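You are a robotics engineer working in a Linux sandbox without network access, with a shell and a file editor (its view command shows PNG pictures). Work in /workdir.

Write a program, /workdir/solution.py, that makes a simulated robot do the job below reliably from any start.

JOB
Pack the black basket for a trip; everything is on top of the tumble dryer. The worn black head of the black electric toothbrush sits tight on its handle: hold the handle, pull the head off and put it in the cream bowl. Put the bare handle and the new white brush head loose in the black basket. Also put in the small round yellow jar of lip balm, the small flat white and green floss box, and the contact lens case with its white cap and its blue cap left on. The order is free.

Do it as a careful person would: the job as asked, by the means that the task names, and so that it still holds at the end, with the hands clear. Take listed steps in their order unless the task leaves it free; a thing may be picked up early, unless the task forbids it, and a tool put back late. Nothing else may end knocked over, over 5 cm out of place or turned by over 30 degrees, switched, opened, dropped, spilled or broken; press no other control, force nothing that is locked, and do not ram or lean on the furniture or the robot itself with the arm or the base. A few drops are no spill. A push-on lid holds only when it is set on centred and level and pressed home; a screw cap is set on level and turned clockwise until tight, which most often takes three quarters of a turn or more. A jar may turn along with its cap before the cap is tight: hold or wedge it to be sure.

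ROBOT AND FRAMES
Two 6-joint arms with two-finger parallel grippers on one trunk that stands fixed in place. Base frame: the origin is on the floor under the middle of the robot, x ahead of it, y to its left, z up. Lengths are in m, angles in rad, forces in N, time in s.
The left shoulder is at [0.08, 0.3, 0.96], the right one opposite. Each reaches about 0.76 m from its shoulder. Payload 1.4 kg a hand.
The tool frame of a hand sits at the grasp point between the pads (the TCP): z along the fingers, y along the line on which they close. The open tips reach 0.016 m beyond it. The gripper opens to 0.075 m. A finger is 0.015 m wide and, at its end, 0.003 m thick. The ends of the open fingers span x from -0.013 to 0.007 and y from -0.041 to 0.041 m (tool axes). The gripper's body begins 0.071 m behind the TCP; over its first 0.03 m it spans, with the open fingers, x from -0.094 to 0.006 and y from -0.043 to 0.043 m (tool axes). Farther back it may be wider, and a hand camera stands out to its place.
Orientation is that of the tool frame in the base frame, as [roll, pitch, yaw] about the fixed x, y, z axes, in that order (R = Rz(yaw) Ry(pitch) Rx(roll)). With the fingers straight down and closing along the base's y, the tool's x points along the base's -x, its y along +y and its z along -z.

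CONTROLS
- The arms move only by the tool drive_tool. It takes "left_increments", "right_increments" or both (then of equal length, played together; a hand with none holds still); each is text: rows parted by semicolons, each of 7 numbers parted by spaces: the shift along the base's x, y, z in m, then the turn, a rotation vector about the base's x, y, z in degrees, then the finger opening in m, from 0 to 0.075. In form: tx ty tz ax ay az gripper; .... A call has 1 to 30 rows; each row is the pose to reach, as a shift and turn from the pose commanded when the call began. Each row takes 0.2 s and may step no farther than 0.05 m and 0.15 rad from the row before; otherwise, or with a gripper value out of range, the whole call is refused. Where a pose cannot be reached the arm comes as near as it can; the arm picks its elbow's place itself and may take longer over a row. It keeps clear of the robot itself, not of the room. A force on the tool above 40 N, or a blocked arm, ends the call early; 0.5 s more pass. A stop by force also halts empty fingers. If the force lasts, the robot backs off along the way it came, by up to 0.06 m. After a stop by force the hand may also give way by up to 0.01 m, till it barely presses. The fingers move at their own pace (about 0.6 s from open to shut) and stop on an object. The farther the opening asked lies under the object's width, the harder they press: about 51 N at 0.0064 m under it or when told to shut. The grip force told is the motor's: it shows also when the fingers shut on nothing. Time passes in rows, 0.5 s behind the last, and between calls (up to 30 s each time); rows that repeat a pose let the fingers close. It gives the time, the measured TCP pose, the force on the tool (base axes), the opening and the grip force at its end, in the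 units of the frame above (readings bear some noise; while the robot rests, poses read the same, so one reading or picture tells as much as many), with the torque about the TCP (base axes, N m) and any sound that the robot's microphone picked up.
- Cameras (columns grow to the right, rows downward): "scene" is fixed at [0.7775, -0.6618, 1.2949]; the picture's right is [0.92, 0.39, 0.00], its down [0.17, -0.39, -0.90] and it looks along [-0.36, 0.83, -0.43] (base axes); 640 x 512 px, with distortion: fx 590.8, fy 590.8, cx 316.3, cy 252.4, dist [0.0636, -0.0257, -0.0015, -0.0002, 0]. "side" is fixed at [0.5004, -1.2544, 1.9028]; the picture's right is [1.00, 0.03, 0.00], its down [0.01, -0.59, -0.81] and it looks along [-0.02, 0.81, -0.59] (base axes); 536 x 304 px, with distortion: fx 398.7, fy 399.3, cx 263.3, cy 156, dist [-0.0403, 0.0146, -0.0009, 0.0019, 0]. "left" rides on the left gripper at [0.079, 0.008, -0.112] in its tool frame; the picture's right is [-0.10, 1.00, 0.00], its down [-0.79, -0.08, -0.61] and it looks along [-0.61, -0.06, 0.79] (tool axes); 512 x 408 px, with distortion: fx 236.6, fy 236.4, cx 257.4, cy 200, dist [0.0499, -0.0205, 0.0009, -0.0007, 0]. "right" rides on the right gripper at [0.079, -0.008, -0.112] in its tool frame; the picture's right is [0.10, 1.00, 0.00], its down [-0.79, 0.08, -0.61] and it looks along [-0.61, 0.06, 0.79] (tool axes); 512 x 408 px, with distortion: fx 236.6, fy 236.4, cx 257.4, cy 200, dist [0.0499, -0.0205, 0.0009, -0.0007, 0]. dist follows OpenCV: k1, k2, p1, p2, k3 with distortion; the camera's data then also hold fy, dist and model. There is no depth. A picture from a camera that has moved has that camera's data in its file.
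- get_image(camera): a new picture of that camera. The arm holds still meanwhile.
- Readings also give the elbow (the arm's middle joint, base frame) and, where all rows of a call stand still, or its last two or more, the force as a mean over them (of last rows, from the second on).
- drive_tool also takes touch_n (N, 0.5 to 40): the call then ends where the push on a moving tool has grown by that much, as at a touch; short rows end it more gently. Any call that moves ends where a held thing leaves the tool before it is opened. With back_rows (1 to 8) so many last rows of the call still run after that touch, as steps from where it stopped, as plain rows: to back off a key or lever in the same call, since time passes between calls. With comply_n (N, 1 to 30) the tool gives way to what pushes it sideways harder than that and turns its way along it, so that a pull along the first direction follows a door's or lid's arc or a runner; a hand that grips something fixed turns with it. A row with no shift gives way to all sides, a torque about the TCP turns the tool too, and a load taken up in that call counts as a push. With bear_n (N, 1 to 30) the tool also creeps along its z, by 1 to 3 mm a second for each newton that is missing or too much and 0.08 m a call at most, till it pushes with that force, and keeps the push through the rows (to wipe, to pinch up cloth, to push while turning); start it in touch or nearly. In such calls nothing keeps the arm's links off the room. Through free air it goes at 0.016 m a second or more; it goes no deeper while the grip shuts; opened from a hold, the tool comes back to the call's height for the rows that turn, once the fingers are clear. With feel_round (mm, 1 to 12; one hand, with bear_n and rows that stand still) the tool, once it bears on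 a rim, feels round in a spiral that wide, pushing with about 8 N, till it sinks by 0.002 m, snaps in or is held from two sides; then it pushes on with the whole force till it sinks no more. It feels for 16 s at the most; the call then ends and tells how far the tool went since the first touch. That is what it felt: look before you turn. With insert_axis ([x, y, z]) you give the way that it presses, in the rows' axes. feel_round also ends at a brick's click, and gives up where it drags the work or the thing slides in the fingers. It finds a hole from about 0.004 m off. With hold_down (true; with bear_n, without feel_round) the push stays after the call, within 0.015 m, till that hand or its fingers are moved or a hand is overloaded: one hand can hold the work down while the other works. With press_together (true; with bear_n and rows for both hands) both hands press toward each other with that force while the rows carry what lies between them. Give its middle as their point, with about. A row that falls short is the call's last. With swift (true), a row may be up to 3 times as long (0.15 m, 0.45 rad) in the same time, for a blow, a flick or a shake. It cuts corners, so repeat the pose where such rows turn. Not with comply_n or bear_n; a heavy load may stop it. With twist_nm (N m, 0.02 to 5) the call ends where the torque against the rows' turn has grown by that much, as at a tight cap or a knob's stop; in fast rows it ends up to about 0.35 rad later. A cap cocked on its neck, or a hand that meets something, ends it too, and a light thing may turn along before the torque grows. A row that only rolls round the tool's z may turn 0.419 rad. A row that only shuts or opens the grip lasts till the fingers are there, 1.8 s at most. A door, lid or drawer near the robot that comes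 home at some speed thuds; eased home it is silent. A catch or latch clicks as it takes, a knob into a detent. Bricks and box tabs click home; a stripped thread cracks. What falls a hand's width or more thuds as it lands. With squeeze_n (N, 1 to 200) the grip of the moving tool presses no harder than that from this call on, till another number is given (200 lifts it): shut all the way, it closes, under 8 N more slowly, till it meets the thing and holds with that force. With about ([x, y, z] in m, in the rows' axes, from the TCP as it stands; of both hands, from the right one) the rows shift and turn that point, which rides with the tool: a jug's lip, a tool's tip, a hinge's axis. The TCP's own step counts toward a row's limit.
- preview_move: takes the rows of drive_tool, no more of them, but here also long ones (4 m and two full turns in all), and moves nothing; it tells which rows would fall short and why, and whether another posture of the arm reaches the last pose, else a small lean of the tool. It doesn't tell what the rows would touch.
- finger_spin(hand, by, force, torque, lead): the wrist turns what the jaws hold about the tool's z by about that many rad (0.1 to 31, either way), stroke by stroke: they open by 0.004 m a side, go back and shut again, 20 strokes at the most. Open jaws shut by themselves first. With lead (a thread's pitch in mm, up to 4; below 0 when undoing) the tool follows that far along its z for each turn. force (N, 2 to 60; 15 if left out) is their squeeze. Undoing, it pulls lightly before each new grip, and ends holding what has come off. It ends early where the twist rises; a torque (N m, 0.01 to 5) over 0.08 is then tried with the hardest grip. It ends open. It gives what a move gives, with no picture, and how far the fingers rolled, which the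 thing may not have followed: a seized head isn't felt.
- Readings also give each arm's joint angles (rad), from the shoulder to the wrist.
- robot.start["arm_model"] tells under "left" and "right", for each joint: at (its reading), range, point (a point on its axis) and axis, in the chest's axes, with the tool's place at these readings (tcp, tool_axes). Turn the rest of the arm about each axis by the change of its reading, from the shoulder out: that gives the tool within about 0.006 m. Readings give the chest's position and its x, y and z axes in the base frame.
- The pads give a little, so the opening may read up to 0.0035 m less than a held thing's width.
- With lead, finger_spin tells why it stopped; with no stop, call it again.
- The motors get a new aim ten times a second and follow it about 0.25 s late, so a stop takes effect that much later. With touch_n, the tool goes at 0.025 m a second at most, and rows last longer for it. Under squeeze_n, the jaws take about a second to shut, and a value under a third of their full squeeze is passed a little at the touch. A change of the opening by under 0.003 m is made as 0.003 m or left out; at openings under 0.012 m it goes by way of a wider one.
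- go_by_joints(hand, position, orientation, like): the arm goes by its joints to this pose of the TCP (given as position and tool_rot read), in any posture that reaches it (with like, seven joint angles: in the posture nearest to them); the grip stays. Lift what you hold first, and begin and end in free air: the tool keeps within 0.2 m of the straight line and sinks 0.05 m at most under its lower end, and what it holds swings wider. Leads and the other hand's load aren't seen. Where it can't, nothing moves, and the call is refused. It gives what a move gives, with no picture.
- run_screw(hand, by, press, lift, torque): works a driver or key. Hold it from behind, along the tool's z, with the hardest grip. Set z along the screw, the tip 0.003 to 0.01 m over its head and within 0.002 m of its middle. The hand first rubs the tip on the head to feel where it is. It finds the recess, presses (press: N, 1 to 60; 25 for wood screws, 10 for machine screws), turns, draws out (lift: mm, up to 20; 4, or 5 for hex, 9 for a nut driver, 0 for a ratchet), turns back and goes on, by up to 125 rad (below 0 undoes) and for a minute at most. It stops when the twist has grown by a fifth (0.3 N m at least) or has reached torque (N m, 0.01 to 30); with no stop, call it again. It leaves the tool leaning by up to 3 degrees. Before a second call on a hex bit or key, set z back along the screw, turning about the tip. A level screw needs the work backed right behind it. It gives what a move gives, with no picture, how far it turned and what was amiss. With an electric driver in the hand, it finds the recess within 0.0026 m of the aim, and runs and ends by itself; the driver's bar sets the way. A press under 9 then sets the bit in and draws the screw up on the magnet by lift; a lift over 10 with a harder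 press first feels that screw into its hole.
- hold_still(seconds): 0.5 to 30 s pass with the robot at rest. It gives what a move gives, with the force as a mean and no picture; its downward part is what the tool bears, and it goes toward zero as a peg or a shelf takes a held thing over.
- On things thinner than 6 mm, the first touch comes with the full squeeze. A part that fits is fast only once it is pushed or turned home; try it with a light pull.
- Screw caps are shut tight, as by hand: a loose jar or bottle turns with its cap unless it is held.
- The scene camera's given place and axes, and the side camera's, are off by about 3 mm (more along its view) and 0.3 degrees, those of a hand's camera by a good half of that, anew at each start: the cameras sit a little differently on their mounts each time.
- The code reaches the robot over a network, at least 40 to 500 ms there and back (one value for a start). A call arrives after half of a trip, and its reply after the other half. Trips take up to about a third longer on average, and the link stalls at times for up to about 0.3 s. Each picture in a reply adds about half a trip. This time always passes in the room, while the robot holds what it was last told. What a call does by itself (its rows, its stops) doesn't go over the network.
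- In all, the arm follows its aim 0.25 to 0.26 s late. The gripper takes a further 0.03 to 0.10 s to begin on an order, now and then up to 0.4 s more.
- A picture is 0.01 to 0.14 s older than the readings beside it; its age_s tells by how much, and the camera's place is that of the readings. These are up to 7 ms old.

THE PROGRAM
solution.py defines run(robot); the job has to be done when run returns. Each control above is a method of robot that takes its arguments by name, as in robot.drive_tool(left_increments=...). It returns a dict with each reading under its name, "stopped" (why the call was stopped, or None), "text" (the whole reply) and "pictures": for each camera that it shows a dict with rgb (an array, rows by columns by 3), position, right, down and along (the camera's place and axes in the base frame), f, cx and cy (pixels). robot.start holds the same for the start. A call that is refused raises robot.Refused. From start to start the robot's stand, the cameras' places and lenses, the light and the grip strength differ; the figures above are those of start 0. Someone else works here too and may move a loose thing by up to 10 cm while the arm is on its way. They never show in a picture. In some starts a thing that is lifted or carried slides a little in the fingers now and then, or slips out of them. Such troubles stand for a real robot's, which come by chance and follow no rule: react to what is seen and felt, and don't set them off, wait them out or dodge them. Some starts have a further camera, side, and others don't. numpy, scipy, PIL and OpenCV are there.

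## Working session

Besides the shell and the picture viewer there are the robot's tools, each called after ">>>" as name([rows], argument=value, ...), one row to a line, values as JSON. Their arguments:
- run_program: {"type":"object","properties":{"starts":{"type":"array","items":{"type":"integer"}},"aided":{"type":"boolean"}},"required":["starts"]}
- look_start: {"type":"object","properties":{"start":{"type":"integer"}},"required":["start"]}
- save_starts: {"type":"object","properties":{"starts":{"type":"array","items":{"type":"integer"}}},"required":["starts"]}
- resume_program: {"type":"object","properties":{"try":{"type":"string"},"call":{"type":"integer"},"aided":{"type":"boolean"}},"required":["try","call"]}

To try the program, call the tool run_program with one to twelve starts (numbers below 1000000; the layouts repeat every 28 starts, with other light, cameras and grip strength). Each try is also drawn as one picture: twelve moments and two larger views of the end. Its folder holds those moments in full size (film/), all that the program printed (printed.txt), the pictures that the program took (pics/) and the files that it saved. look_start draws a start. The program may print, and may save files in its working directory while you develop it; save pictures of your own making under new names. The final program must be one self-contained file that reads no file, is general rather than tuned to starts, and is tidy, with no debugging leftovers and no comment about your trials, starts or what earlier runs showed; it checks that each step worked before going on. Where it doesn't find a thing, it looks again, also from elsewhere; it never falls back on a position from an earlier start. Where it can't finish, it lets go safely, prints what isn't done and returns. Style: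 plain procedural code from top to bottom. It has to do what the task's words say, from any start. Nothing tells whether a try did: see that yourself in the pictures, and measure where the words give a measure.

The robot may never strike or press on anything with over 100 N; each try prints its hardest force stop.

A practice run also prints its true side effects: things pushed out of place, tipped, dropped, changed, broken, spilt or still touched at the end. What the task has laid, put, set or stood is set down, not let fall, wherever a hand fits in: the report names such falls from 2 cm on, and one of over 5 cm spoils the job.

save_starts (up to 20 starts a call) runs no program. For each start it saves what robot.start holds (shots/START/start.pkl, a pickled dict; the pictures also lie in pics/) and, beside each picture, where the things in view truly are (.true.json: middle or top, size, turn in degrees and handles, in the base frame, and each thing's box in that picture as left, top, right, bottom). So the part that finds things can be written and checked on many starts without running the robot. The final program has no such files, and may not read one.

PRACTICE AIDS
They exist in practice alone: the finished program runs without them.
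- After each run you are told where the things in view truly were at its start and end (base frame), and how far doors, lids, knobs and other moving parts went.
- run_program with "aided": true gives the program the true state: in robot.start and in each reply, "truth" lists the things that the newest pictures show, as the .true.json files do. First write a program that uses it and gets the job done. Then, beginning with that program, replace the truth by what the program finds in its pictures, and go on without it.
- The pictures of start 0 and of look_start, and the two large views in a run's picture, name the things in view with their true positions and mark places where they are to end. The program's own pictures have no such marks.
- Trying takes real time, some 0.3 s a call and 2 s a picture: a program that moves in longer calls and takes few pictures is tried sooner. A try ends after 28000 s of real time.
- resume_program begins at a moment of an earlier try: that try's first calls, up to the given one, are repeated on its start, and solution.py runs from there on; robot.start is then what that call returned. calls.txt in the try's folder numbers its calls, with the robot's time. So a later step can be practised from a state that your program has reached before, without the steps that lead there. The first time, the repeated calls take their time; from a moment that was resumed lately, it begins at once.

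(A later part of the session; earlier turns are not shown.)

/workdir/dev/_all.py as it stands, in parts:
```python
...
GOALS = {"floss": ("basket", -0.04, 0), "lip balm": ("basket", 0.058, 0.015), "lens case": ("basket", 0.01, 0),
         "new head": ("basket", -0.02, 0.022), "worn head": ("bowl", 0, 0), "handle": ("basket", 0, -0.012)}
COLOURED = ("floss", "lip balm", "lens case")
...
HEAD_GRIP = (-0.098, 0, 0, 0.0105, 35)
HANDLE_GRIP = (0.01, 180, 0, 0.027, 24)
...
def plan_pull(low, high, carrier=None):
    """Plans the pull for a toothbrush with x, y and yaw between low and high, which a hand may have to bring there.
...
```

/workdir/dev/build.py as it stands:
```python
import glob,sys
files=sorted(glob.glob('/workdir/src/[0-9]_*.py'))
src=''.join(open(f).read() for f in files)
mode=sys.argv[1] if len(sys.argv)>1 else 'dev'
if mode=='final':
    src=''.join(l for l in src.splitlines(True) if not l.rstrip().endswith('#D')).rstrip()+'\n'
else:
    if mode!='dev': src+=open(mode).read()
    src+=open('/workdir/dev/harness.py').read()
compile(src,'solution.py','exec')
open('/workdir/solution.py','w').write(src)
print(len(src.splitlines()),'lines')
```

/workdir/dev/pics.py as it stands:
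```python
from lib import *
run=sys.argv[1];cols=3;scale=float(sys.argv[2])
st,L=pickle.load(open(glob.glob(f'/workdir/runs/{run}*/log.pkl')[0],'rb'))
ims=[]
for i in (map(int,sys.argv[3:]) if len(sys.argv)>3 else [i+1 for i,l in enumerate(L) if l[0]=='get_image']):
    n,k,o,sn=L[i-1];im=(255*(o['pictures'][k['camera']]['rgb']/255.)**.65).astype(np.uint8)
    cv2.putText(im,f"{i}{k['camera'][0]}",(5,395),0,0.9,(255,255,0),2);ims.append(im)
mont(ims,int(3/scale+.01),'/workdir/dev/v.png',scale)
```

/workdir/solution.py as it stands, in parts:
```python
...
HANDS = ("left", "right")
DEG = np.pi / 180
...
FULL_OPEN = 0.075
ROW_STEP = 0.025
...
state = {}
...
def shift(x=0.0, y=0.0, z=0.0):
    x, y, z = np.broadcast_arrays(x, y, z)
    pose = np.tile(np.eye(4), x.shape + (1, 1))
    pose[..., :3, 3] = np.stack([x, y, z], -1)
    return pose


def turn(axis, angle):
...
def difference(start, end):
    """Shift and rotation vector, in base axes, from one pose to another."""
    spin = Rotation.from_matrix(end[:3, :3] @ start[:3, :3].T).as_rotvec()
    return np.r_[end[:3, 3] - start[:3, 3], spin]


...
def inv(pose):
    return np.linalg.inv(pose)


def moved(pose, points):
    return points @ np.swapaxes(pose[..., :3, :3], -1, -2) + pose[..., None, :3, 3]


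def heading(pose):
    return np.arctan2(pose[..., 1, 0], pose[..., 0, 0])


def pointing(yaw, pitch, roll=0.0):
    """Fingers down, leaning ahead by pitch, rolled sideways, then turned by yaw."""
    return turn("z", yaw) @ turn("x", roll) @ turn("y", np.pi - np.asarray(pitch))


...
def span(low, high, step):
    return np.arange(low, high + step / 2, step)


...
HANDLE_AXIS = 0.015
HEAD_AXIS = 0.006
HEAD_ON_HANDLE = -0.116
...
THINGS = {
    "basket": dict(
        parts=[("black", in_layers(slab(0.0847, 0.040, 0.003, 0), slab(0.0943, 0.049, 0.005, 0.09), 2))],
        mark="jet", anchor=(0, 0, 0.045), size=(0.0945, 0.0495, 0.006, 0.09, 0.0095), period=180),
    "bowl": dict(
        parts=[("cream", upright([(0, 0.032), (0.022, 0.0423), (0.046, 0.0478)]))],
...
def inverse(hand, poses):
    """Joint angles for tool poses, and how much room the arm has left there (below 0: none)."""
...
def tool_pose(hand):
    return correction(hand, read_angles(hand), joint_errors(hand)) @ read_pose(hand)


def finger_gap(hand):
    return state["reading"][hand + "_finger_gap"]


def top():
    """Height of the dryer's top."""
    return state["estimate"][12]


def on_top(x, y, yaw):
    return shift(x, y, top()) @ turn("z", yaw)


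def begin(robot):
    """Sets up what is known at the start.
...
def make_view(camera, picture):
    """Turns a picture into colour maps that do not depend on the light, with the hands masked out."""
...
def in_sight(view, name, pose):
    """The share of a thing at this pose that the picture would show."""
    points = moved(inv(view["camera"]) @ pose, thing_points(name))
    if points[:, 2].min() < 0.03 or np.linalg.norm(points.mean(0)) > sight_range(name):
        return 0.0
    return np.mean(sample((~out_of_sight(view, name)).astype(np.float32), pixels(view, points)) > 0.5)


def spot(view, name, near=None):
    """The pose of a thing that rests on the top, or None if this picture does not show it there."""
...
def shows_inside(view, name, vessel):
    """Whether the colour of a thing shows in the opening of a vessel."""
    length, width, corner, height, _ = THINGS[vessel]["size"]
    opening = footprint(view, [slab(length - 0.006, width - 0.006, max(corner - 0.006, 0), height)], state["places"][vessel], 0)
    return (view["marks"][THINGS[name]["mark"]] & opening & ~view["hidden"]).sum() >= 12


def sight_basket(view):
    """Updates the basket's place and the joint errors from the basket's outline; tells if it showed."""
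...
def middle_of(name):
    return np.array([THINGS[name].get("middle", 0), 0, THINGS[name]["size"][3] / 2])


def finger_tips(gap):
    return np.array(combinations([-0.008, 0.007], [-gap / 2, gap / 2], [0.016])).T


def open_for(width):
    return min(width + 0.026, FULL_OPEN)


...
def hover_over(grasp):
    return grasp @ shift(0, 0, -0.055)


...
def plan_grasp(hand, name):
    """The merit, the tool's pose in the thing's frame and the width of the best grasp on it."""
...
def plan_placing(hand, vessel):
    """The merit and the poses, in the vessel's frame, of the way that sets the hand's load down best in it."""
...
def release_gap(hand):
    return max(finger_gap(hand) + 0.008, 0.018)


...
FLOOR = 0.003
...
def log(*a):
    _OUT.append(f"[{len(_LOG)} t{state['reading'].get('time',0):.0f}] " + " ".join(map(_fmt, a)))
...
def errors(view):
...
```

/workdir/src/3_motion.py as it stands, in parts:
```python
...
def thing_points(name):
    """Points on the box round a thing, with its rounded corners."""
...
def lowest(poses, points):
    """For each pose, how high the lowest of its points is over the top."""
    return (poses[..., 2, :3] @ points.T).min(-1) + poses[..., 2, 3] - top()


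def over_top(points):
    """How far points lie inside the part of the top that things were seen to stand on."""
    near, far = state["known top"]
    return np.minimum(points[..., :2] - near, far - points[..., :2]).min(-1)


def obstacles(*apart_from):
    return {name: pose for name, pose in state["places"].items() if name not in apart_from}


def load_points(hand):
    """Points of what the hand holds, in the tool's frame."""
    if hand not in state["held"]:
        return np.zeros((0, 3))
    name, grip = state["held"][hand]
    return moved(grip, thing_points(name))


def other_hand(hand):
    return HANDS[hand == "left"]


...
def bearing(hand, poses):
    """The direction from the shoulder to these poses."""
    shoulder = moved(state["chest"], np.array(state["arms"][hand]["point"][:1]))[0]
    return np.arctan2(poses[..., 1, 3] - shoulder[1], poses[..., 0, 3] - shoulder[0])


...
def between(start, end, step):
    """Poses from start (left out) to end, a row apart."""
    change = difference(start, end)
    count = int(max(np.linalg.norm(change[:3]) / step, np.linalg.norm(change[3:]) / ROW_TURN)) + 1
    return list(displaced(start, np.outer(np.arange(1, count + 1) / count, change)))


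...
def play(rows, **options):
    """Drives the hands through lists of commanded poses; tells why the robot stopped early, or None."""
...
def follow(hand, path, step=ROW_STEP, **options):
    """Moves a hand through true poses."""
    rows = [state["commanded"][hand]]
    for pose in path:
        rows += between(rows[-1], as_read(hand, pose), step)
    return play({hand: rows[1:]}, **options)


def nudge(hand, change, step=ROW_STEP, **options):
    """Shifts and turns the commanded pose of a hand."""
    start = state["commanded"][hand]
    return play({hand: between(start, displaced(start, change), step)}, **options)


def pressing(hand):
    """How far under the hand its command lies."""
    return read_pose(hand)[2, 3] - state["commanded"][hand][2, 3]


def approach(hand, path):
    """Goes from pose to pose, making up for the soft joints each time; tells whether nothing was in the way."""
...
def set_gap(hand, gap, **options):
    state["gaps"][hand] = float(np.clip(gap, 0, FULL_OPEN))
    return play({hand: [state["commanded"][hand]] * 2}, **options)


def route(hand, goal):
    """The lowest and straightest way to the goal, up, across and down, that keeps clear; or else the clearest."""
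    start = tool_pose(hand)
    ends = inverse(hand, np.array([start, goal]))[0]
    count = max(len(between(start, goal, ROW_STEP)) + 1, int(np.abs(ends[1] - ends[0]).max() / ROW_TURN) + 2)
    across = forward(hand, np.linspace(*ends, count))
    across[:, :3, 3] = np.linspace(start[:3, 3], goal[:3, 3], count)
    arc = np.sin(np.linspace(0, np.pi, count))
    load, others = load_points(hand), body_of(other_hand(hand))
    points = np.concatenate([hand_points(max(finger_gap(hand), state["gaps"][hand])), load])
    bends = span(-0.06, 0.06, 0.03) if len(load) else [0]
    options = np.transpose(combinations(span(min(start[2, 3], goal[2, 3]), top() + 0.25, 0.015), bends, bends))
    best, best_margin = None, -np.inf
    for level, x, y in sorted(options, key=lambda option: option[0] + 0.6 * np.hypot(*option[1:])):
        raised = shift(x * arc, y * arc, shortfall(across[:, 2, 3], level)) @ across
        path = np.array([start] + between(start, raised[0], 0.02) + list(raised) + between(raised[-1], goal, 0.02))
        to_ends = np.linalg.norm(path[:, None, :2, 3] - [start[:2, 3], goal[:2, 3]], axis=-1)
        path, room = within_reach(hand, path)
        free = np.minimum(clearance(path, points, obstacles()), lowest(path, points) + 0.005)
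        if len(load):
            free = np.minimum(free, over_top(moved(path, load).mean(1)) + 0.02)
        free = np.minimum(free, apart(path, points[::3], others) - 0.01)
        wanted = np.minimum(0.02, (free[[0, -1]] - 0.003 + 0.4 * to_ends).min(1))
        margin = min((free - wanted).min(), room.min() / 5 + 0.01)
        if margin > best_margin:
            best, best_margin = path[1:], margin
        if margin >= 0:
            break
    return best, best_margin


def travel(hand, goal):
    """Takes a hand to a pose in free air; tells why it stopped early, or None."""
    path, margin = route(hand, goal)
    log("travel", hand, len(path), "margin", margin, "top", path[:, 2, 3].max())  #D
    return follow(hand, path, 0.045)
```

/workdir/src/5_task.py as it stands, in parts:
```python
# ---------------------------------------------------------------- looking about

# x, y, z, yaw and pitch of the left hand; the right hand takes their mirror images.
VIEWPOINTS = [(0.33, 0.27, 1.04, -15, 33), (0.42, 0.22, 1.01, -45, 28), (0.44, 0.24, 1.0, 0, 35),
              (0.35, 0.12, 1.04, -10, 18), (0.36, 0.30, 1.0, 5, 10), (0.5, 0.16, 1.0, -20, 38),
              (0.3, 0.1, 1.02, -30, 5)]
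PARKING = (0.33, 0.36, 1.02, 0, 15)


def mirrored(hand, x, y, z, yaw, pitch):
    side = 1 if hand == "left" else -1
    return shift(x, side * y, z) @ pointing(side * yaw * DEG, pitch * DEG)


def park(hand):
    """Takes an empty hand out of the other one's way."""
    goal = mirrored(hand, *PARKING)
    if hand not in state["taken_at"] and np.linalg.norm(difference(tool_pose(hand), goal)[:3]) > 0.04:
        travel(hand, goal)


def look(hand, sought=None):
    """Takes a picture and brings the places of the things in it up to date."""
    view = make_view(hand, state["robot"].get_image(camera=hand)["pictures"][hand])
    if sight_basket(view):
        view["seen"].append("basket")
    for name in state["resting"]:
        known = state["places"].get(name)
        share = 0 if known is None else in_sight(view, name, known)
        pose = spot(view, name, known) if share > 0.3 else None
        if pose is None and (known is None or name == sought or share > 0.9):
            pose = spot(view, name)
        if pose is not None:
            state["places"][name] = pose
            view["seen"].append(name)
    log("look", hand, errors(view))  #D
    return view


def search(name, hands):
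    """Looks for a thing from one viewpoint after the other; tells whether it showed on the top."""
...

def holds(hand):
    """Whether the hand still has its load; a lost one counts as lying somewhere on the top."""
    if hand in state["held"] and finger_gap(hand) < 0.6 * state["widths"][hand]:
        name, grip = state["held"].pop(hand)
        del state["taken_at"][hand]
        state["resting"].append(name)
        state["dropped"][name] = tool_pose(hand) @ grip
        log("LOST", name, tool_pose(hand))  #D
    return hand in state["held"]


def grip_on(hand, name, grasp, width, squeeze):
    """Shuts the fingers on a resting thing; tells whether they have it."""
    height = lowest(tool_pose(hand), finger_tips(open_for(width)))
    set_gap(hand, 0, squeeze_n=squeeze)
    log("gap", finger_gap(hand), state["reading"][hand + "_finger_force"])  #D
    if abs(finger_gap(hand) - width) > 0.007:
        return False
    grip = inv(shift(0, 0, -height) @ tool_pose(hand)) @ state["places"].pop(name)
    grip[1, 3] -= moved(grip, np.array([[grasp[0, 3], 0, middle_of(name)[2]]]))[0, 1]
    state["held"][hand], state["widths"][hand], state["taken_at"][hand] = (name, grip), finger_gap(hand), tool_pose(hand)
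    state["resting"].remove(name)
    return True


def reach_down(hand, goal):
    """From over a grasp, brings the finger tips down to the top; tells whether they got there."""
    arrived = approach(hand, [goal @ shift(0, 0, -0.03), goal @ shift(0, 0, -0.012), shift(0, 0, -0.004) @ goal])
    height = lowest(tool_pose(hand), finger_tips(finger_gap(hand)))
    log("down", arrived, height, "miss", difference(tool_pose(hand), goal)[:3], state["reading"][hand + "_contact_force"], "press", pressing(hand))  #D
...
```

```bash
cd /workdir && python - <<'E'
p='src/3_motion.py';s=open(p).read()
s=s[:s.index("def travel(")]
s+='''def holds(hand):
    """Whether the hand has a load; one that has slipped out counts as lying somewhere on the top."""
    if hand in state["held"] and finger_gap(hand) < 0.6 * state["widths"][hand]:
        name, grip = state["held"].pop(hand)
        state["resting"].append(name)
        state["lost"][name] = tool_pose(hand) @ grip
        log("LOST", name, tool_pose(hand))  #D
    return hand in state["held"]


def travel(hand, goal):
    """Takes a hand to a pose in free air; tells whether it got there with all that it held."""
    loaded = holds(hand)
    for _ in range(3):
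        path, margin = route(hand, goal)
        log("travel", hand, len(path), "margin", margin, "top", path[:, 2, 3].max())  #D
        if margin < -0.02:
            return False
        stopped = follow(hand, path, 0.045)
        if stopped:
            set_gap(hand, state["gaps"][hand])
        if holds(hand) != loaded:
            return False
        if not stopped:
            return True
    return False


'''
s=s.replace("""            free = np.minimum(free, over_top(moved(path, load).mean(1)) + 0.02)
""","""            free = np.minimum(free, leeway(state["held"][hand][0], moved(path, load).mean(1)) + 0.02)
""")
s=s.replace('''def obstacles(''','''def leeway(name, points):
    """How far a carried thing at these points is from falling where it could not be fetched back."""
    inside = over_top(points) + 0.015
    if name != "worn head":
        return inside
    local = np.abs(moved(inv(state["places"]["basket"]), points))[..., :2]
    return np.minimum(inside, (local - THINGS["basket"]["size"][:2]).max(-1) - 0.01)


def obstacles(''')
s=s.replace("bends = span(-0.06, 0.06, 0.03) if len(load) else [0]","bends = span(-0.09, 0.09, 0.045) if len(load) else [0]")
open(p,'w').write(s)

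open('src/5_task.py','w').write('''# ---------------------------------------------------------------- looking about

# x, y, z, yaw and pitch of the left hand; the right hand takes their mirror images.
VIEWPOINTS = [(0.33, 0.27, 1.04, -15, 33), (0.42, 0.22, 1.01, -45, 28), (0.44, 0.24, 1.0, 0, 35),
              (0.35, 0.12, 1.04, -10, 18), (0.36, 0.30, 1.0, 5, 10), (0.5, 0.16, 1.0, -20, 38),
              (0.3, 0.1, 1.02, -30, 5)]
PARKING = (0.33, 0.36, 1.02, 0, 15)


def mirrored(hand, x, y, z, yaw, pitch):
    side = 1 if hand == "left" else -1
    return shift(x, side * y, z) @ pointing(side * yaw * DEG, pitch * DEG)


def view_onto(hand, pose):
    """A pose from which the hand's camera looks steeply at this place."""
    way = bearing(hand, pose)
    return shift(*pose[:2, 3], top() + 0.145) @ turn("z", way) @ shift(-0.085) @ pointing(0.0, 12 * DEG)


def park(hand):
    """Takes an empty hand out of the other one's way."""
    goal = mirrored(hand, *PARKING)
    if not holds(hand) and np.linalg.norm(difference(tool_pose(hand), goal)[:3]) > 0.04:
        travel(hand, goal)


def look(hand, sought=()):
    """Takes a picture and brings the places of the things in it up to date."""
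    view = make_view(hand, state["robot"].get_image(camera=hand)["pictures"][hand])
    if sight_basket(view):
        view["seen"].append("basket")
    for name in state["resting"]:
        known = state["places"].get(name)
        share = 0 if known is None else in_sight(view, name, known)
        pose = spot(view, name, known) if share > 0.3 else None
        if pose is None and (known is None or name in sought or share > 0.9):
            pose = spot(view, name)
        if pose is not None:
            state["places"][name] = pose
            view["seen"].append(name)
    log("look", hand, errors(view))  #D
    return view


def search(name):
    """Looks for a thing, first where it was last, until it shows on the top or in its vessel."""
    last = state["lost"].get(name)
    hands = sorted(HANDS, key=lambda hand: 0 if last is None else np.abs(bearing(hand, last)))
    tours = [(hand, mirrored(hand, *viewpoint)) for hand in hands for viewpoint in VIEWPOINTS]
    if last is not None:
        tours.insert(0, (hands[0], view_onto(hands[0], last)))
    for hand, viewpoint in tours:
        if holds(hand):
            continue
        park(other_hand(hand))
        state["gaps"][hand] = FULL_OPEN
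        travel(hand, viewpoint)
        view = look(hand, [name])
        if name in view["seen"]:
            return True
        if name in COLOURED and "basket" in view["seen"] and shows_inside(view, name, "basket"):
            state["resting"].remove(name)
            state["packed"][name] = shift(*GOALS[name][1:], FLOOR)
            return False
    return False


def find(name):
    return name in state["places"] or search(name)


def survey():
    """Finds the things on the top, and with the basket the errors of both arms."""
    play({hand: between(state["commanded"][hand], shift(0, 0, 0.1) @ state["commanded"][hand], ROW_STEP)
          for hand in HANDS})
    for hand in HANDS:
        for viewpoint in VIEWPOINTS[:3]:
            travel(hand, mirrored(hand, *viewpoint))
            look(hand)
    for name in ["basket"] + state["resting"]:
        if name != "mug":
            find(name)
    points = np.concatenate([moved(pose, thing_points(name))[:, :2] for name, pose in state["places"].items()])
    state["known top"] = points.min(0), points.max(0)


# ---------------------------------------------------------------- taking and setting down

def has_moved(name, earlier):
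    """Whether a thing's place is now clearly another one; a round thing keeps its earlier heading."""
    if not THINGS[name]["period"]:
        state["places"][name] = on_top(*state["places"][name][:2, 3], heading(earlier))
    return np.abs(difference(earlier, state["places"][name]) / np.repeat([0.013, 0.17], 3)).max() > 1


def close_on(hand, name, grasp, width, squeeze):
    """Goes over a resting thing, looks at it again and grips it; tells whether the fingers have it."""
    place = state["places"][name]
    log("grasp", name, hand, place @ grasp)  #D
    state["gaps"][hand] = open_for(width)
    if not travel(hand, hover_over(place @ grasp)):
        return False
    if name not in look(hand, [name])["seen"] and state["gaps"][other_hand(hand)] > 0:
        state["lost"][name] = state["places"].pop(name)
        return False
    if has_moved(name, place):
        return False
    goal = state["places"][name] @ grasp
    arrived = approach(hand, [goal @ shift(0, 0, -0.03), goal @ shift(0, 0, -0.012), shift(0, 0, -0.004) @ goal])
    height = lowest(tool_pose(hand), finger_tips(finger_gap(hand)))
    log("down", arrived, height, "miss", difference(tool_pose(hand), goal)[:3], state["reading"][hand + "_contact_force"], "press", pressing(hand))  #D
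    nudge(hand, np.r_[0, 0, pressing(hand) + 0.002, 0, 0, 0])
    if height < 0.007:
        look(hand)  #D
        set_gap(hand, 0, squeeze_n=squeeze)
        log("gap", finger_gap(hand), state["reading"][hand + "_finger_force"])  #D
        if abs(finger_gap(hand) - width) < 0.007:
            return True
    back_off(hand, open_for(width))
    return False


def back_off(hand, gap):
    """Opens the fingers and draws them back from what lies between them."""
    set_gap(hand, gap)
    nudge(hand, np.r_[-0.05 * tool_pose(hand)[:3, 2] + [0, 0, 0.01], 0, 0, 0], 0.012)


def note_load(hand, name, place):
    """Notes that the hand, its tips on the top, holds a thing that lay at this place."""
    tool = shift(0, 0, -lowest(tool_pose(hand), finger_tips(finger_gap(hand)))) @ tool_pose(hand)
    grip = inv(tool) @ place
    along = moved(inv(grip), np.zeros((1, 3)))[0, 0] if THINGS[name]["size"][0] > 0.03 else 0
    grip[1, 3] -= moved(grip, np.array([[along, 0, middle_of(name)[2]]]))[0, 1]
    state["held"][hand], state["widths"][hand], state["taken_at"][hand] = (name, grip), finger_gap(hand), place


def pick(name):
    """Takes a thing from the top with the hand that suits it best; gives that hand, or None."""
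    for _ in range(3):
        if not find(name):
            return None
        hands = [hand for hand in HANDS if not holds(hand) and (name != "worn head" or reaches(hand, "bowl"))]
        plans = {hand: plan_grasp(hand, name) for hand in hands}
        hand = max(plans, key=lambda hand: plans[hand][0])
        merit, grasp, width = plans[hand]
        log("pick", name, merit)  #D
        park(other_hand(hand))
        if close_on(hand, name, grasp, width, 200 if name in ("handle", "toothbrush") else 20):
            state["resting"].remove(name)
            note_load(hand, name, state["places"].pop(name))
            return hand
    return None


def reaches(hand, vessel):
    place = state["places"][vessel]
    return inverse(hand, shift(*place[:2, 3], top() + 0.05) @ pointing(bearing(hand, place), 40 * DEG))[1] > 0


def set_down(hand, place):
    """Lays the hand's load on the top at this place and lets it go; tells whether it got there."""
    name, grip = state["held"][hand]
    goal = place @ inv(grip)
    if not travel(hand, shift(0, 0, 0.025) @ goal):
        return False
    approach(hand, [shift(0, 0, 0.01) @ goal, goal, shift(0, 0, -0.003) @ goal])
    log("set down", name, difference(tool_pose(hand), goal)[:3], pressing(hand))  #D
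    if not holds(hand):
        return False
    nudge(hand, np.r_[0, 0, max(pressing(hand) - 0.002, 0), 0, 0, 0])
    look(hand)  #D
    del state["held"][hand]
    state["resting"].append(name)
    state["places"][name] = place
    back_off(hand, release_gap(hand))
    look(hand, [name])
    return True


def put_away(hand):
    """Sets the hand's load down in its vessel."""
    name = state["held"][hand][0]
    vessel = GOALS[name][0]
    for _ in range(4):
        merit, way = plan_placing(hand, vessel)
        place = state["places"][vessel]
        if not travel(hand, place @ way[0]):
            return
        if vessel not in look(hand, [vessel])["seen"]:
            log("NOVESSEL")  #D
        if has_moved(vessel, place):
            continue
        path = state["places"][vessel] @ way
        arrived = approach(hand, list(path) + [path[-1]])
        log("placed", arrived, inv(state["places"][vessel]) @ tool_pose(hand), "miss", difference(tool_pose(hand), path[-1])[:3], state["reading"][hand + "_contact_force"], pressing(hand))  #D
        look(hand)  #D
        rest = inv(state["places"][vessel]) @ tool_pose(hand) @ state["held"][hand][1]
        if not holds(hand) or lowest(tool_pose(hand), load_points(hand)) < 0.04:
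            nudge(hand, np.r_[0, 0, max(pressing(hand) - 0.004, 0), 0, 0, 0])
            set_gap(hand, release_gap(hand))
            if state["held"].pop(hand, None) is None:
                state["resting"].remove(name)
            centre = moved(rest, middle_of(name)[None])[0]
            state["packed"][name] = shift(*centre[:2], FLOOR) @ turn("z", heading(rest))
        approach(hand, [pose for pose in path[::-1] if pose[2, 3] > tool_pose(hand)[2, 3] + 0.005])
        if not holds(hand):
            view = look(hand)  #D
            log("inside", shows_inside(view, name, vessel))  #D
            return


def pack(name):
    """Brings a thing into its vessel, also after it has slipped or been moved."""
    for _ in range(5):
        hand = next((hand for hand in HANDS if holds(hand) and state["held"][hand][0] == name), None) or pick(name)
        if hand is None:
            return
        put_away(hand)
        if name in state["packed"]:
            return


# ---------------------------------------------------------------- the toothbrush

def bring_to_both_hands():
    """Lays the toothbrush where one hand reaches its head and the other its handle."""
    hand = pick("toothbrush")
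    if hand is not None:
        near, far = state["known top"]
        if not set_down(hand, plan_pull(np.r_[near, -np.pi], np.r_[far, 0], hand)[1]) and holds(hand):
            set_down(hand, state["taken_at"][hand])


def pull(place, shares):
    """Draws the two hands apart along the toothbrush; tells whether its head came off."""
    play({hand: between(state["commanded"][hand], shift(0, 0, 0.015) @ state["commanded"][hand], 0.008) for hand in HANDS})
    start = {hand: tool_pose(hand) for hand in HANDS}
    for _ in range(13):
        strained = {hand: tool_pose(hand) for hand in HANDS}
        play({hand: between(state["commanded"][hand], shift(*0.02 * shares[hand] * place[:3, 0]) @ state["commanded"][hand], 0.005)
              for hand in HANDS})
        went = {hand: difference(start[hand], tool_pose(hand))[:3] @ place[:3, 0] for hand in HANDS}
        log("pull", *[(inv(place)[:3, :3] @ difference(start[hand], tool_pose(hand)).reshape(2, 3).T).T.ravel().round(3) for hand in HANDS], *[finger_gap(hand) for hand in HANDS], "pop" in state["reading"]["text"])  #D
        if went["right"] - went["left"] > 0.045 or state["reading"]["stopped"]:
            break
    for hand in HANDS:
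        grip = state["held"][hand][1]
        grip[:] = turn("y", -difference(start[hand], strained[hand])[3:] @ start[hand][:3, 1]) @ grip
    return all([holds(hand) for hand in HANDS]) and went["right"] - went["left"] > 0.045


def take_apart():
    """Holds the handle with the right hand and pulls the head off with the left; tells whether it is off."""
    for _ in range(6):
        if not find("toothbrush"):
            return False
        here = np.r_[state["places"]["toothbrush"][:2, 3], heading(state["places"]["toothbrush"])]
        merit, _, grasps, shares = plan_pull(here, here)
        if merit < -0.15:
            bring_to_both_hands()
            continue
        park("left")
        if not close_on("right", "toothbrush", grasps["right"], HANDLE_GRIP[3], 200):
            continue
        if not close_on("left", "toothbrush", grasps["left"], HEAD_GRIP[3], 200):
            back_off("right", open_for(HANDLE_GRIP[3]))
            continue
        place = state["places"].pop("toothbrush")
        state["resting"].remove("toothbrush")
        note_load("right", "handle", place)
        note_load("left", "worn head", place @ shift(HEAD_ON_HANDLE, 0, HANDLE_AXIS - HEAD_AXIS))
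        return pull(place, shares)
    return False


def run(robot):
    begin(robot)
    survey()
    for name in ("floss", "lip balm", "lens case", "new head"):
        pack(name)
    if take_apart():
        look("left")  #D
        pack("worn head")
        park("left")
        if holds("right"):
            set_down("right", state["taken_at"]["right"])
        pack("handle")
    for hand in HANDS:
        park(hand)
    log("packed", list(state["packed"]))  #D
''')
E
python dev/build.py && python -m pyflakes solution.py 2>&1 | head
```

```text
1423 lines
python3.13: No module named pyflakes
```

>>> run_program(starts=[1,2,3,4], aided=true)

```text
start 1: the program ran to its end; ended at 323 s after 187 calls; force stops 0; side effects: none; picture: runs/009_start1/film.png
truly, at the start (base frame, m): electric toothbrush middle [0.506, 0.22, 0.866], turned -90.0 degrees; black brush basket top [0.48, 0.08, 0.853], turned 0.0 degrees; lip balm jar middle [0.54, -0.03, 0.863], turned -90.0 degrees; sealed floss box middle [0.47, 0.32, 0.858], turned -90.0 degrees; new brush head middle [0.519, -0.131, 0.856], turned 0.0 degrees; worn brush head middle [0.389, 0.22, 0.865], turned -90.0 degrees; tumble dryer water tank middle [0.378, 0.308, 0.768], slid to 0.0 (shut 0.0, open 0.2); lather bowl middle [0.6, 0.32, 0.873], turned -90.0 degrees; tumble dryer program dial middle [0.296, 0.125, 0.776], turned to 0.0 degrees (shut 0.0, open 315.0); black brush basket middle [0.48, 0.08, 0.895], turned 0.0 degrees; white lens case cap middle [0.434, -0.04, 0.86], turned 0.0 degrees; blue lens case cap middle [0.466, -0.04, 0.86], turned 0.0 degrees; blue hand towel middle [0.581, 0.585, 0.858], its own corners [[0.428, 0.484, 0.855], [0.728, 0.484, 0.854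], [0.729, 0.492, 0.863], [0.431, 0.493, 0.864]], 58% lying open; tooth mug middle [0.7, -0.1, 0.898], turned -90.0 degrees; plug middle [0.844, -0.31, 0.873], turned -90.0 degrees
truly, at the end (base frame, m): electric toothbrush middle [0.506, 0.22, 0.866], turned -90.0 degrees; black brush basket top [0.48, 0.08, 0.853], turned 0.0 degrees; lip balm jar middle [0.521, 0.098, 0.867], turned -20.0 degrees; sealed floss box middle [0.444, 0.076, 0.862], turned -180.0 degrees; new brush head middle [0.449, 0.086, 0.876], turned 67.0 degrees; worn brush head middle [0.389, 0.22, 0.865], turned -90.0 degrees; tumble dryer water tank middle [0.378, 0.308, 0.768], slid to 0.0 (shut 0.0, open 0.2); lather bowl middle [0.6, 0.32, 0.873], turned -90.0 degrees; tumble dryer start button middle [0.304, -0.135, 0.76], slid to -0.0 (shut 0.0, open 0.002); tumble dryer program dial middle [0.296, 0.125, 0.776], turned to 0.0 degrees (shut 0.0, open 315.0); blue lens case cap middle [0.488, 0.103, 0.866], turned 91.0 degrees; black brush basket middle [0.48, 0.08, 0.895], turned 0.0 degrees; white lens case cap middle [0.489, 0.071, 0.866], turned 91.0 degrees; blue hand towel middle [0.581, 0.585, 0.858], its own corners [[0.428, 0.484, 0.855], [0.728, 0.484, 0.854], [0.729, 0.492, 0.863], [0.431, 0.493, 0.864]], 58% lying open
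truly, parts that move: tumble dryer water tank slides from 0 (shut) to 200 (open) mm: 0 at the start, 0 to 0 on the way, 0 at the end; tumble dryer program dial turns from 0 (shut) to 315 (open) degrees: 0 at the start, 0 to 0 on the way, 0 at the end; tumble dryer power button slides from 0 (shut) to 2 (open) mm: -0 at the start, -0 to -0 on the way, -0 at the end; tumble dryer start button slides from 0 (shut) to 2 (open) mm: -0 at the start, -0 to -0 on the way, -0 at the end

start 2: the program ran to its end; ended at 301 s after 183 calls; force stops 0; side effects: none; picture: runs/009_start2/film.png
truly, at the start (base frame, m): electric toothbrush middle [0.506, 0.17, 0.866], turned -90.0 degrees; black brush basket top [0.48, 0.03, 0.853], turned 0.0 degrees; lip balm jar middle [0.54, -0.08, 0.863], turned -90.0 degrees; sealed floss box middle [0.47, 0.27, 0.858], turned -90.0 degrees; contact lens case middle [0.45, -0.09, 0.856], turned 0.0 degrees; new brush head middle [0.519, -0.181, 0.856], turned 0.0 degrees; tumble dryer water tank middle [0.378, 0.258, 0.768], slid to 0.0 (shut 0.0, open 0.2); worn brush head middle [0.389, 0.17, 0.865], turned -90.0 degrees; tumble dryer start button middle [0.304, -0.185, 0.76], slid to -0.0 (shut 0.0, open 0.002); lather bowl middle [0.6, 0.27, 0.873], turned -90.0 degrees; washing machine start button middle [0.324, 0.445, 0.76], slid to -0.0 (shut 0.0, open 0.002); white lens case cap middle [0.434, -0.09, 0.86], turned 0.0 degrees; blue lens case cap middle [0.466, -0.09, 0.86], turned 0.0 degrees; tumble dryer program dial middle [0.296, 0.075, 0.776], turned to 0.0 degrees (shut 0.0, open 315.0); black brush basket middle [0.48, 0.03, 0.895], turned 0.0 degrees; blue hand towel middle [0.581,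 0.535, 0.858], its own corners [[0.428, 0.434, 0.855], [0.728, 0.434, 0.854], [0.729, 0.442, 0.863], [0.431, 0.443, 0.864]], 58% lying open
truly, at the end (base frame, m): electric toothbrush middle [0.506, 0.17, 0.866], turned -90.0 degrees; black brush basket top [0.481, 0.029, 0.853], turned 0.0 degrees; lip balm jar middle [0.526, 0.035, 0.867], turned -85.0 degrees; sealed floss box middle [0.442, 0.022, 0.862], turned -179.0 degrees; new brush head middle [0.459, 0.043, 0.876], turned 7.0 degrees; worn brush head middle [0.389, 0.17, 0.865], turned -90.0 degrees; tumble dryer water tank middle [0.378, 0.258, 0.768], slid to 0.0 (shut 0.0, open 0.2); lather bowl middle [0.6, 0.27, 0.873], turned -90.0 degrees; tumble dryer start button middle [0.304, -0.185, 0.76], slid to -0.0 (shut 0.0, open 0.002); blue hand towel middle [0.581, 0.535, 0.858], its own corners [[0.428, 0.434, 0.855], [0.728, 0.434, 0.854], [0.729, 0.442, 0.863], [0.431, 0.443, 0.864]], 58% lying open; tumble dryer program dial middle [0.296, 0.075, 0.776], turned to 0.0 degrees (shut 0.0, open 315.0); blue lens case cap middle [0.489, 0.045, 0.864], turned 85.0 degrees; black brush basket middle [0.481, 0.029, 0.895], turned 0.0 degrees; tumble dryer power button middle [0.304, -0.08, 0.76], slid to -0.0 (shut 0.0, open 0.002); white lens case cap middle [0.486, 0.013, 0.864], turned 85.0 degrees
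truly, parts that move: tumble dryer water tank slides from 0 (shut) to 200 (open) mm: 0 at the start, 0 to 0 on the way, 0 at the end; tumble dryer start button slides from 0 (shut) to 2 (open) mm: -0 at the start, -0 to -0 on the way, -0 at the end; washing machine start button slides from 0 (shut) to 2 (open) mm: -0 at the start, -0 to -0 on the way, -0 at the end; tumble dryer program dial turns from 0 (shut) to 315 (open) degrees: 0 at the start, 0 to 0 on the way, 0 at the end; washing machine program dial turns from 0 (shut) to 315 (open) degrees: 0 at the start, 0 to 0 on the way, 0 at the end; tumble dryer power button slides from 0 (shut) to 2 (open) mm: -0 at the start, -0 to -0 on the way, -0 at the end

start 3: the program ran to its end; ended at 288 s after 183 calls; force stops 0; side effects: none; picture: runs/009_start3/film.png
truly, at the start (base frame, m): electric toothbrush middle [0.556, 0.12, 0.866], turned -90.0 degrees; black brush basket top [0.53, -0.02, 0.853], turned 0.0 degrees; lip balm jar middle [0.59, -0.13, 0.863], turned -90.0 degrees; sealed floss box middle [0.52, 0.22, 0.858], turned -90.0 degrees; contact lens case middle [0.5, -0.14, 0.856], turned 0.0 degrees; new brush head middle [0.569, -0.231, 0.856], turned 0.0 degrees; tumble dryer start button middle [0.354, -0.235, 0.76], slid to -0.0 (shut 0.0, open 0.002); tumble dryer water tank middle [0.428, 0.208, 0.768], slid to 0.0 (shut 0.0, open 0.2); washing machine start button middle [0.374, 0.395, 0.76], slid to -0.0 (shut 0.0, open 0.002); white lens case cap middle [0.484, -0.14, 0.86], turned 0.0 degrees; worn brush head middle [0.439, 0.12, 0.865], turned -90.0 degrees; blue lens case cap middle [0.516, -0.14, 0.86], turned 0.0 degrees; tumble dryer power button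 middle [0.354, -0.13, 0.76], slid to -0.0 (shut 0.0, open 0.002); washing machine power button middle [0.374, 0.5, 0.76], slid to -0.0 (shut 0.0, open 0.002); lather bowl middle [0.65, 0.22, 0.873], turned -90.0 degrees; blue hand towel middle [0.631, 0.485, 0.858], its own corners [[0.478, 0.384, 0.855], [0.778, 0.384, 0.854], [0.779, 0.392, 0.863], [0.481, 0.393, 0.864]], 58% lying open
truly, at the end (base frame, m): electric toothbrush middle [0.556, 0.12, 0.866], turned -90.0 degrees; lip balm jar middle [0.574, -0.013, 0.867], turned -67.0 degrees; sealed floss box middle [0.521, -0.028, 0.862], turned -177.0 degrees; new brush head middle [0.496, -0.016, 0.879], turned 67.0 degrees; tumble dryer start button middle [0.354, -0.235, 0.76], slid to -0.0 (shut 0.0, open 0.002); worn brush head middle [0.439, 0.12, 0.865], turned -90.0 degrees; tumble dryer water tank middle [0.428, 0.208, 0.768], slid to 0.0 (shut 0.0, open 0.2); tumble dryer power button middle [0.354, -0.13, 0.76], slid to -0.0 (shut 0.0, open 0.002); blue hand towel middle [0.631, 0.485, 0.858], its own corners [[0.478, 0.384, 0.855], [0.778, 0.384, 0.854], [0.779, 0.392, 0.863], [0.481, 0.393, 0.864]], 58% lying open; lather bowl middle [0.65, 0.22, 0.873], turned -90.0 degrees; white lens case cap middle [0.516, -0.031, 0.88], turned 88.0 degrees; tumble dryer program dial middle [0.346, 0.025, 0.776], turned to 0.0 degrees (shut 0.0, open 315.0); blue lens case cap middle [0.517, 0.001, 0.88], turned 88.0 degrees; black brush basket middle [0.53, -0.02, 0.895], turned 0.0 degrees
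truly, parts that move: tumble dryer start button slides from 0 (shut) to 2 (open) mm: -0 at the start, -0 to -0 on the way, -0 at the end; tumble dryer water tank slides from 0 (shut) to 200 (open) mm: 0 at the start, 0 to 0 on the way, 0 at the end; washing machine start button slides from 0 (shut) to 2 (open) mm: -0 at the start, -0 to -0 on the way, -0 at the end; tumble dryer power button slides from 0 (shut) to 2 (open) mm: -0 at the start, -0 to -0 on the way, -0 at the end; washing machine power button slides from 0 (shut) to 2 (open) mm: -0 at the start, -0 to -0 on the way, -0 at the end; tumble dryer program dial turns from 0 (shut) to 315 (open) degrees: 0 at the start, 0 to 0 on the way, 0 at the end

start 4: the program ran to its end; ended at 327 s after 185 calls; force stops 0; side effects: none; picture: runs/009_start4/film.png
truly, at the start (base frame, m): electric toothbrush middle [0.506, 0.22, 0.866], turned -90.0 degrees; black brush basket top [0.48, 0.08, 0.853], turned 0.0 degrees; lip balm jar middle [0.54, -0.03, 0.863], turned -90.0 degrees; sealed floss box middle [0.47, 0.32, 0.858], turned -90.0 degrees; new brush head middle [0.519, -0.131, 0.856], turned 0.0 degrees; worn brush head middle [0.389, 0.22, 0.865], turned -90.0 degrees; tumble dryer water tank middle [0.378, 0.308, 0.768], slid to 0.0 (shut 0.0, open 0.2); lather bowl middle [0.6, 0.32, 0.873], turned -90.0 degrees; tumble dryer start button middle [0.304, -0.135, 0.76], slid to -0.0 (shut 0.0, open 0.002); tumble dryer program dial middle [0.296, 0.125, 0.776], turned to 0.0 degrees (shut 0.0, open 315.0); black brush basket middle [0.48, 0.08, 0.895], turned 0.0 degrees; washing machine start button middle [0.324, 0.495, 0.76], slid to -0.0 (shut 0.0, open 0.002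); white lens case cap middle [0.434, -0.04, 0.86], turned 0.0 degrees; blue lens case cap middle [0.466, -0.04, 0.86], turned 0.0 degrees; tumble dryer power button middle [0.304, -0.03, 0.76], slid to -0.0 (shut 0.0, open 0.002); washing machine power button middle [0.324, 0.6, 0.76], slid to -0.0 (shut 0.0, open 0.002)
truly, at the end (base frame, m): electric toothbrush middle [0.506, 0.22, 0.866], turned -90.0 degrees; lip balm jar middle [0.524, 0.088, 0.867], turned -79.0 degrees; sealed floss box middle [0.445, 0.073, 0.862], turned -178.0 degrees; new brush head middle [0.456, 0.099, 0.877], turned -80.0 degrees; worn brush head middle [0.389, 0.22, 0.865], turned -90.0 degrees; tumble dryer water tank middle [0.378, 0.308, 0.768], slid to 0.0 (shut 0.0, open 0.2); washing machine start button middle [0.324, 0.495, 0.76], slid to -0.0 (shut 0.0, open 0.002); lather bowl middle [0.6, 0.32, 0.873], turned -90.0 degrees; tumble dryer program dial middle [0.296, 0.125, 0.776], turned to 0.0 degrees (shut 0.0, open 315.0); tumble dryer start button middle [0.304, -0.135, 0.76], slid to -0.0 (shut 0.0, open 0.002); washing machine power button middle [0.324, 0.6, 0.76], slid to -0.0 (shut 0.0, open 0.002); blue lens case cap middle [0.49, 0.096, 0.864], turned 86.0 degrees; black brush basket middle [0.48, 0.08, 0.895], turned 0.0 degrees; white lens case cap middle [0.488, 0.064, 0.864], turned 86.0 degrees; blue hand towel middle [0.581, 0.585, 0.858], its own corners [[0.428, 0.484, 0.855], [0.728, 0.484, 0.854], [0.729, 0.492, 0.863], [0.431, 0.493, 0.864]], 58% lying open; tumble dryer power button middle [0.304, -0.03, 0.76], slid to -0.0 (shut 0.0, open 0.002)
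truly, parts that move: tumble dryer water tank slides from 0 (shut) to 200 (open) mm: 0 at the start, 0 to 0 on the way, 0 at the end; tumble dryer start button slides from 0 (shut) to 2 (open) mm: -0 at the start, -0 to -0 on the way, -0 at the end; tumble dryer program dial turns from 0 (shut) to 315 (open) degrees: 0 at the start, 0 to 0 on the way, 0 at the end; washing machine start button slides from 0 (shut) to 2 (open) mm: -0 at the start, -0 to -0 on the way, -0 at the end; tumble dryer power button slides from 0 (shut) to 2 (open) mm: -0 at the start, -0 to -0 on the way, -0 at the end; washing machine power button slides from 0 (shut) to 2 (open) mm: -0 at the start, -0 to -0 on the way, -0 at the end
```

```bash
cd /workdir && cut -c1-200 runs/009_start1/log.txt | grep -v "travel" | tail -32; grep -h -E "STOP|LOST|Error|NOVESSEL|inside" runs/009_start*/log.txt | cut -c1-200
```

```text
[160 t272] look left  |baske 0,-8,-2 |tooth 6,-8,-1
[160 t272] pick toothbrush -0.0082
[160 t272] grasp toothbrush left <0.506,0.213,0.867|-1,19,0>
[162 t276] look left  |baske 0,-8,-2 |mug -7,-13 |bowl 18,-6
[164 t279] look left  |baske 0,-8,-2 |tooth 6,-7,-1
[164 t279] pull plan -1.489 [0.512,0.2125] [-1.,26.,27.,-5.] 0.9210
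[164 t279] pick toothbrush -0.0082
[164 t279] grasp toothbrush left <0.506,0.213,0.867|-1,19,0>
[166 t283] look left  |baske 0,-8,-2 |mug -7,-14 |bowl 18,-7
[168 t287] look left  |baske 0,-8,-2 |tooth 6,-7,-1
[168 t287] pick toothbrush -0.0082
[168 t287] grasp toothbrush left <0.506,0.213,0.867|-1,19,0>
[170 t290] look left  |baske 0,-7,-2 |mug -7,-13 |bowl 15,-9
[172 t294] look left  |baske 0,-8,-2 |bowl 14,-7 |tooth 6,-7,-1
[172 t294] pick toothbrush -0.0082
[172 t294] grasp toothbrush left <0.506,0.213,0.867|-1,19,0>
[174 t297] look left  |baske 0,-7,-2 |mug -9,-12 |bowl 15,-9
[176 t300] look left  |baske 0,-8,-2 |tooth 6,-7,-1
[176 t300] pull plan -1.491 [0.512,0.2125] [-1.,25.,26.,-5.] 0.8792
[176 t300] pick toothbrush -0.0082
[176 t300] grasp toothbrush left <0.506,0.213,0.867|-1,19,0>
[178 t304] look left  |baske 0,-7,-2 |mug -8,-13 |bowl 16,-9
[180 t308] look left  |baske 0,-8,-2 |tooth 6,-7,-1
[180 t308] pick toothbrush -0.0082
[180 t308] grasp toothbrush left <0.506,0.213,0.867|-1,19,0>
[182 t311] look left  |baske 0,-7,-2 |mug -8,-13 |bowl 16,-9
[184 t314] look left  |baske 0,-8,-2 |tooth 6,-7,-1
[184 t314] pick toothbrush -0.0082
[184 t314] grasp toothbrush left <0.506,0.213,0.868|-1,19,0>
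[186 t318] look left  |baske 0,-7,-2 |mug -8,-12 |bowl 21,-5
[187 t322] packed ['floss', 'lip balm', 'lens case', 'new head']
cpu 54
[38 t61] inside True
[64 t107] inside False
[90 t150] inside True
[115 t189] inside True
[39 t60] inside True
[63 t97] inside False
[87 t135] inside True
[111 t170] inside True
[40 t59] inside False
[64 t96] inside False
[89 t132] inside True
[111 t164] inside True
[38 t64] inside True
[63 t105] inside False
[90 t150] inside False
[113 t187] inside True
```

```bash
cd /workdir && cut -c1-220 runs/009_start1/log.txt | grep -v "travel" | head -42; cd dev; python pics.py 009_start1 0.75 38 64 90 115 162 164
```

```text
[3 t4] look left  |baske 1,-8,-1 |bowl 1,-8 |floss -2,-7,-1 |tooth 1,-7,-1
[5 t8] look left  |baske 6,-1,1 |bowl 3,3 |tooth 5,1,1
[7 t12] look left  |baske 5,-0,1 |mug 7,-1 |bowl 5,2 |floss 2,0,-0
[9 t15] look right  |baske 3,-0,0
[11 t18] look right  |baske 2,-1,0 |lip b -1,-3 |lens  -1,-3,2 |new h -1,-0,-12
[13 t22] look right  |baske 2,-0,0 |mug 12,1 |lip b 2,-1 |lens  30,6,-151 |new h -0,1,-12
[13 t22] pick floss -0.0127
[14 t26] grasp floss left <0.464,0.320,0.865|-0,19,0>
[16 t28] look left  |baske 4,-1,0 |bowl 3,2 |floss 3,1,0 |tooth 5,-1,1
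[19 t32] down True 0.0026 miss [0.0017,-0.0002,-0.0026] [-1.3, -1.1, 7.4] press 0.0112
[21 t33] look left  |baske 5,-1,-0 |floss 5,3,-0
[22 t37] gap 0.0416 15.8
[22 t37] plan floss left merit -0.0124 [-0.0306,-0.0048,0.0033] [-63.,20.,0.,3.] 0.0175
[24 t44] look left  |baske 8,-1,-0 |mug 10,-8 ||held floss 8,-3,6 y-2 t4/4 foot0.953
[30 t52] placed True <-0.031,0.008,0.028|-90,20,0> miss [0.0007,-0.0001,-0.0035] [0.6, -0.2, 5.3] 0.0129
[31 t52] look left  |baske 8,-1,-0 ||held floss 8,-3,4 y-1 t1/3 foot0.854
[38 t61] look left  |baske 8,-1,-0 |mug 10,-5
[38 t61] inside True
[38 t61] pick lip balm -0.0257
[39 t65] grasp lip balm right <0.536,-0.035,0.874|10,29,14>
[41 t70] look right  |baske 6,-3,-0 |lip b 1,-6 |lens  12,10,-76 |new h -0,-3,-12
[44 t74] down True -0.0008 miss [-0.0007,0.,0.0009] [-1.9, -2.1, 1.2] press 0.0050
[46 t75] look right  |baske 6,-4,-0 |lip b -0,-7 |lens  |new h 6,-5,-14
[47 t79] gap 0.0366 16
[47 t79] plan lip balm right merit -0.0359 [0.0375,0.0119,0.004] [43.,35.,-10.,18.] 0.0258
[50 t88] look right  |baske 5,-5,-0 ||held lip b -1,-10,6 y105 t40/40 foot0.94
[56 t98] placed True <0.037,0.011,0.037|85,36,-11> miss [-0.0015,-0.002,-0.0026] [10.3, 6.8, 4.0] 0.0087
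[57 t98] look right  |baske 4,-7,-1 ||held lip b -0,-11,6 y94 t26/25 foot0.85
[64 t107] look right  |baske 4,-8,-1
[64 t107] inside False
[64 t107] pick lens case -0.0085
[64 t107] grasp lens case right <0.466,-0.065,0.867|92,19,0>
[66 t111] look right  |baske 4,-8,-1 |lens  2,-9,-6 |new h 9,-10,-13
[66 t111] pick lens case -0.0153
[66 t111] grasp lens case right <0.449,-0.050,0.868|-6,15,6>
[68 t116] look right  |baske 4,-7,-1 |lens  |new h 8,-9,-16
[71 t120] down True -0.0008 miss [-0.0018,-0.0021,0.0006] [0.6, 0.3, 1.6] press 0.0077
[73 t121] look right  |baske 3,-7,-1 |lens  0,-7,-1 |new h 5,-9,-13
[74 t125] gap 0.0242 15.5
[74 t125] plan lens case right merit -0.0341 [0.0062,0.0013,0.0068] [45.,25.,-12.,15.] 0.0279
[77 t134] look right  |baske 3,-8,-1 ||held lens  0,-11,4 y-1 t34/35 foot0.944
[82 t142] placed True <0.005,-0.002,0.035|88,25,-12> miss [-0.0008,-0.0006,-0.0006] [7.4, 6.5, 2.5] 0.0030
```

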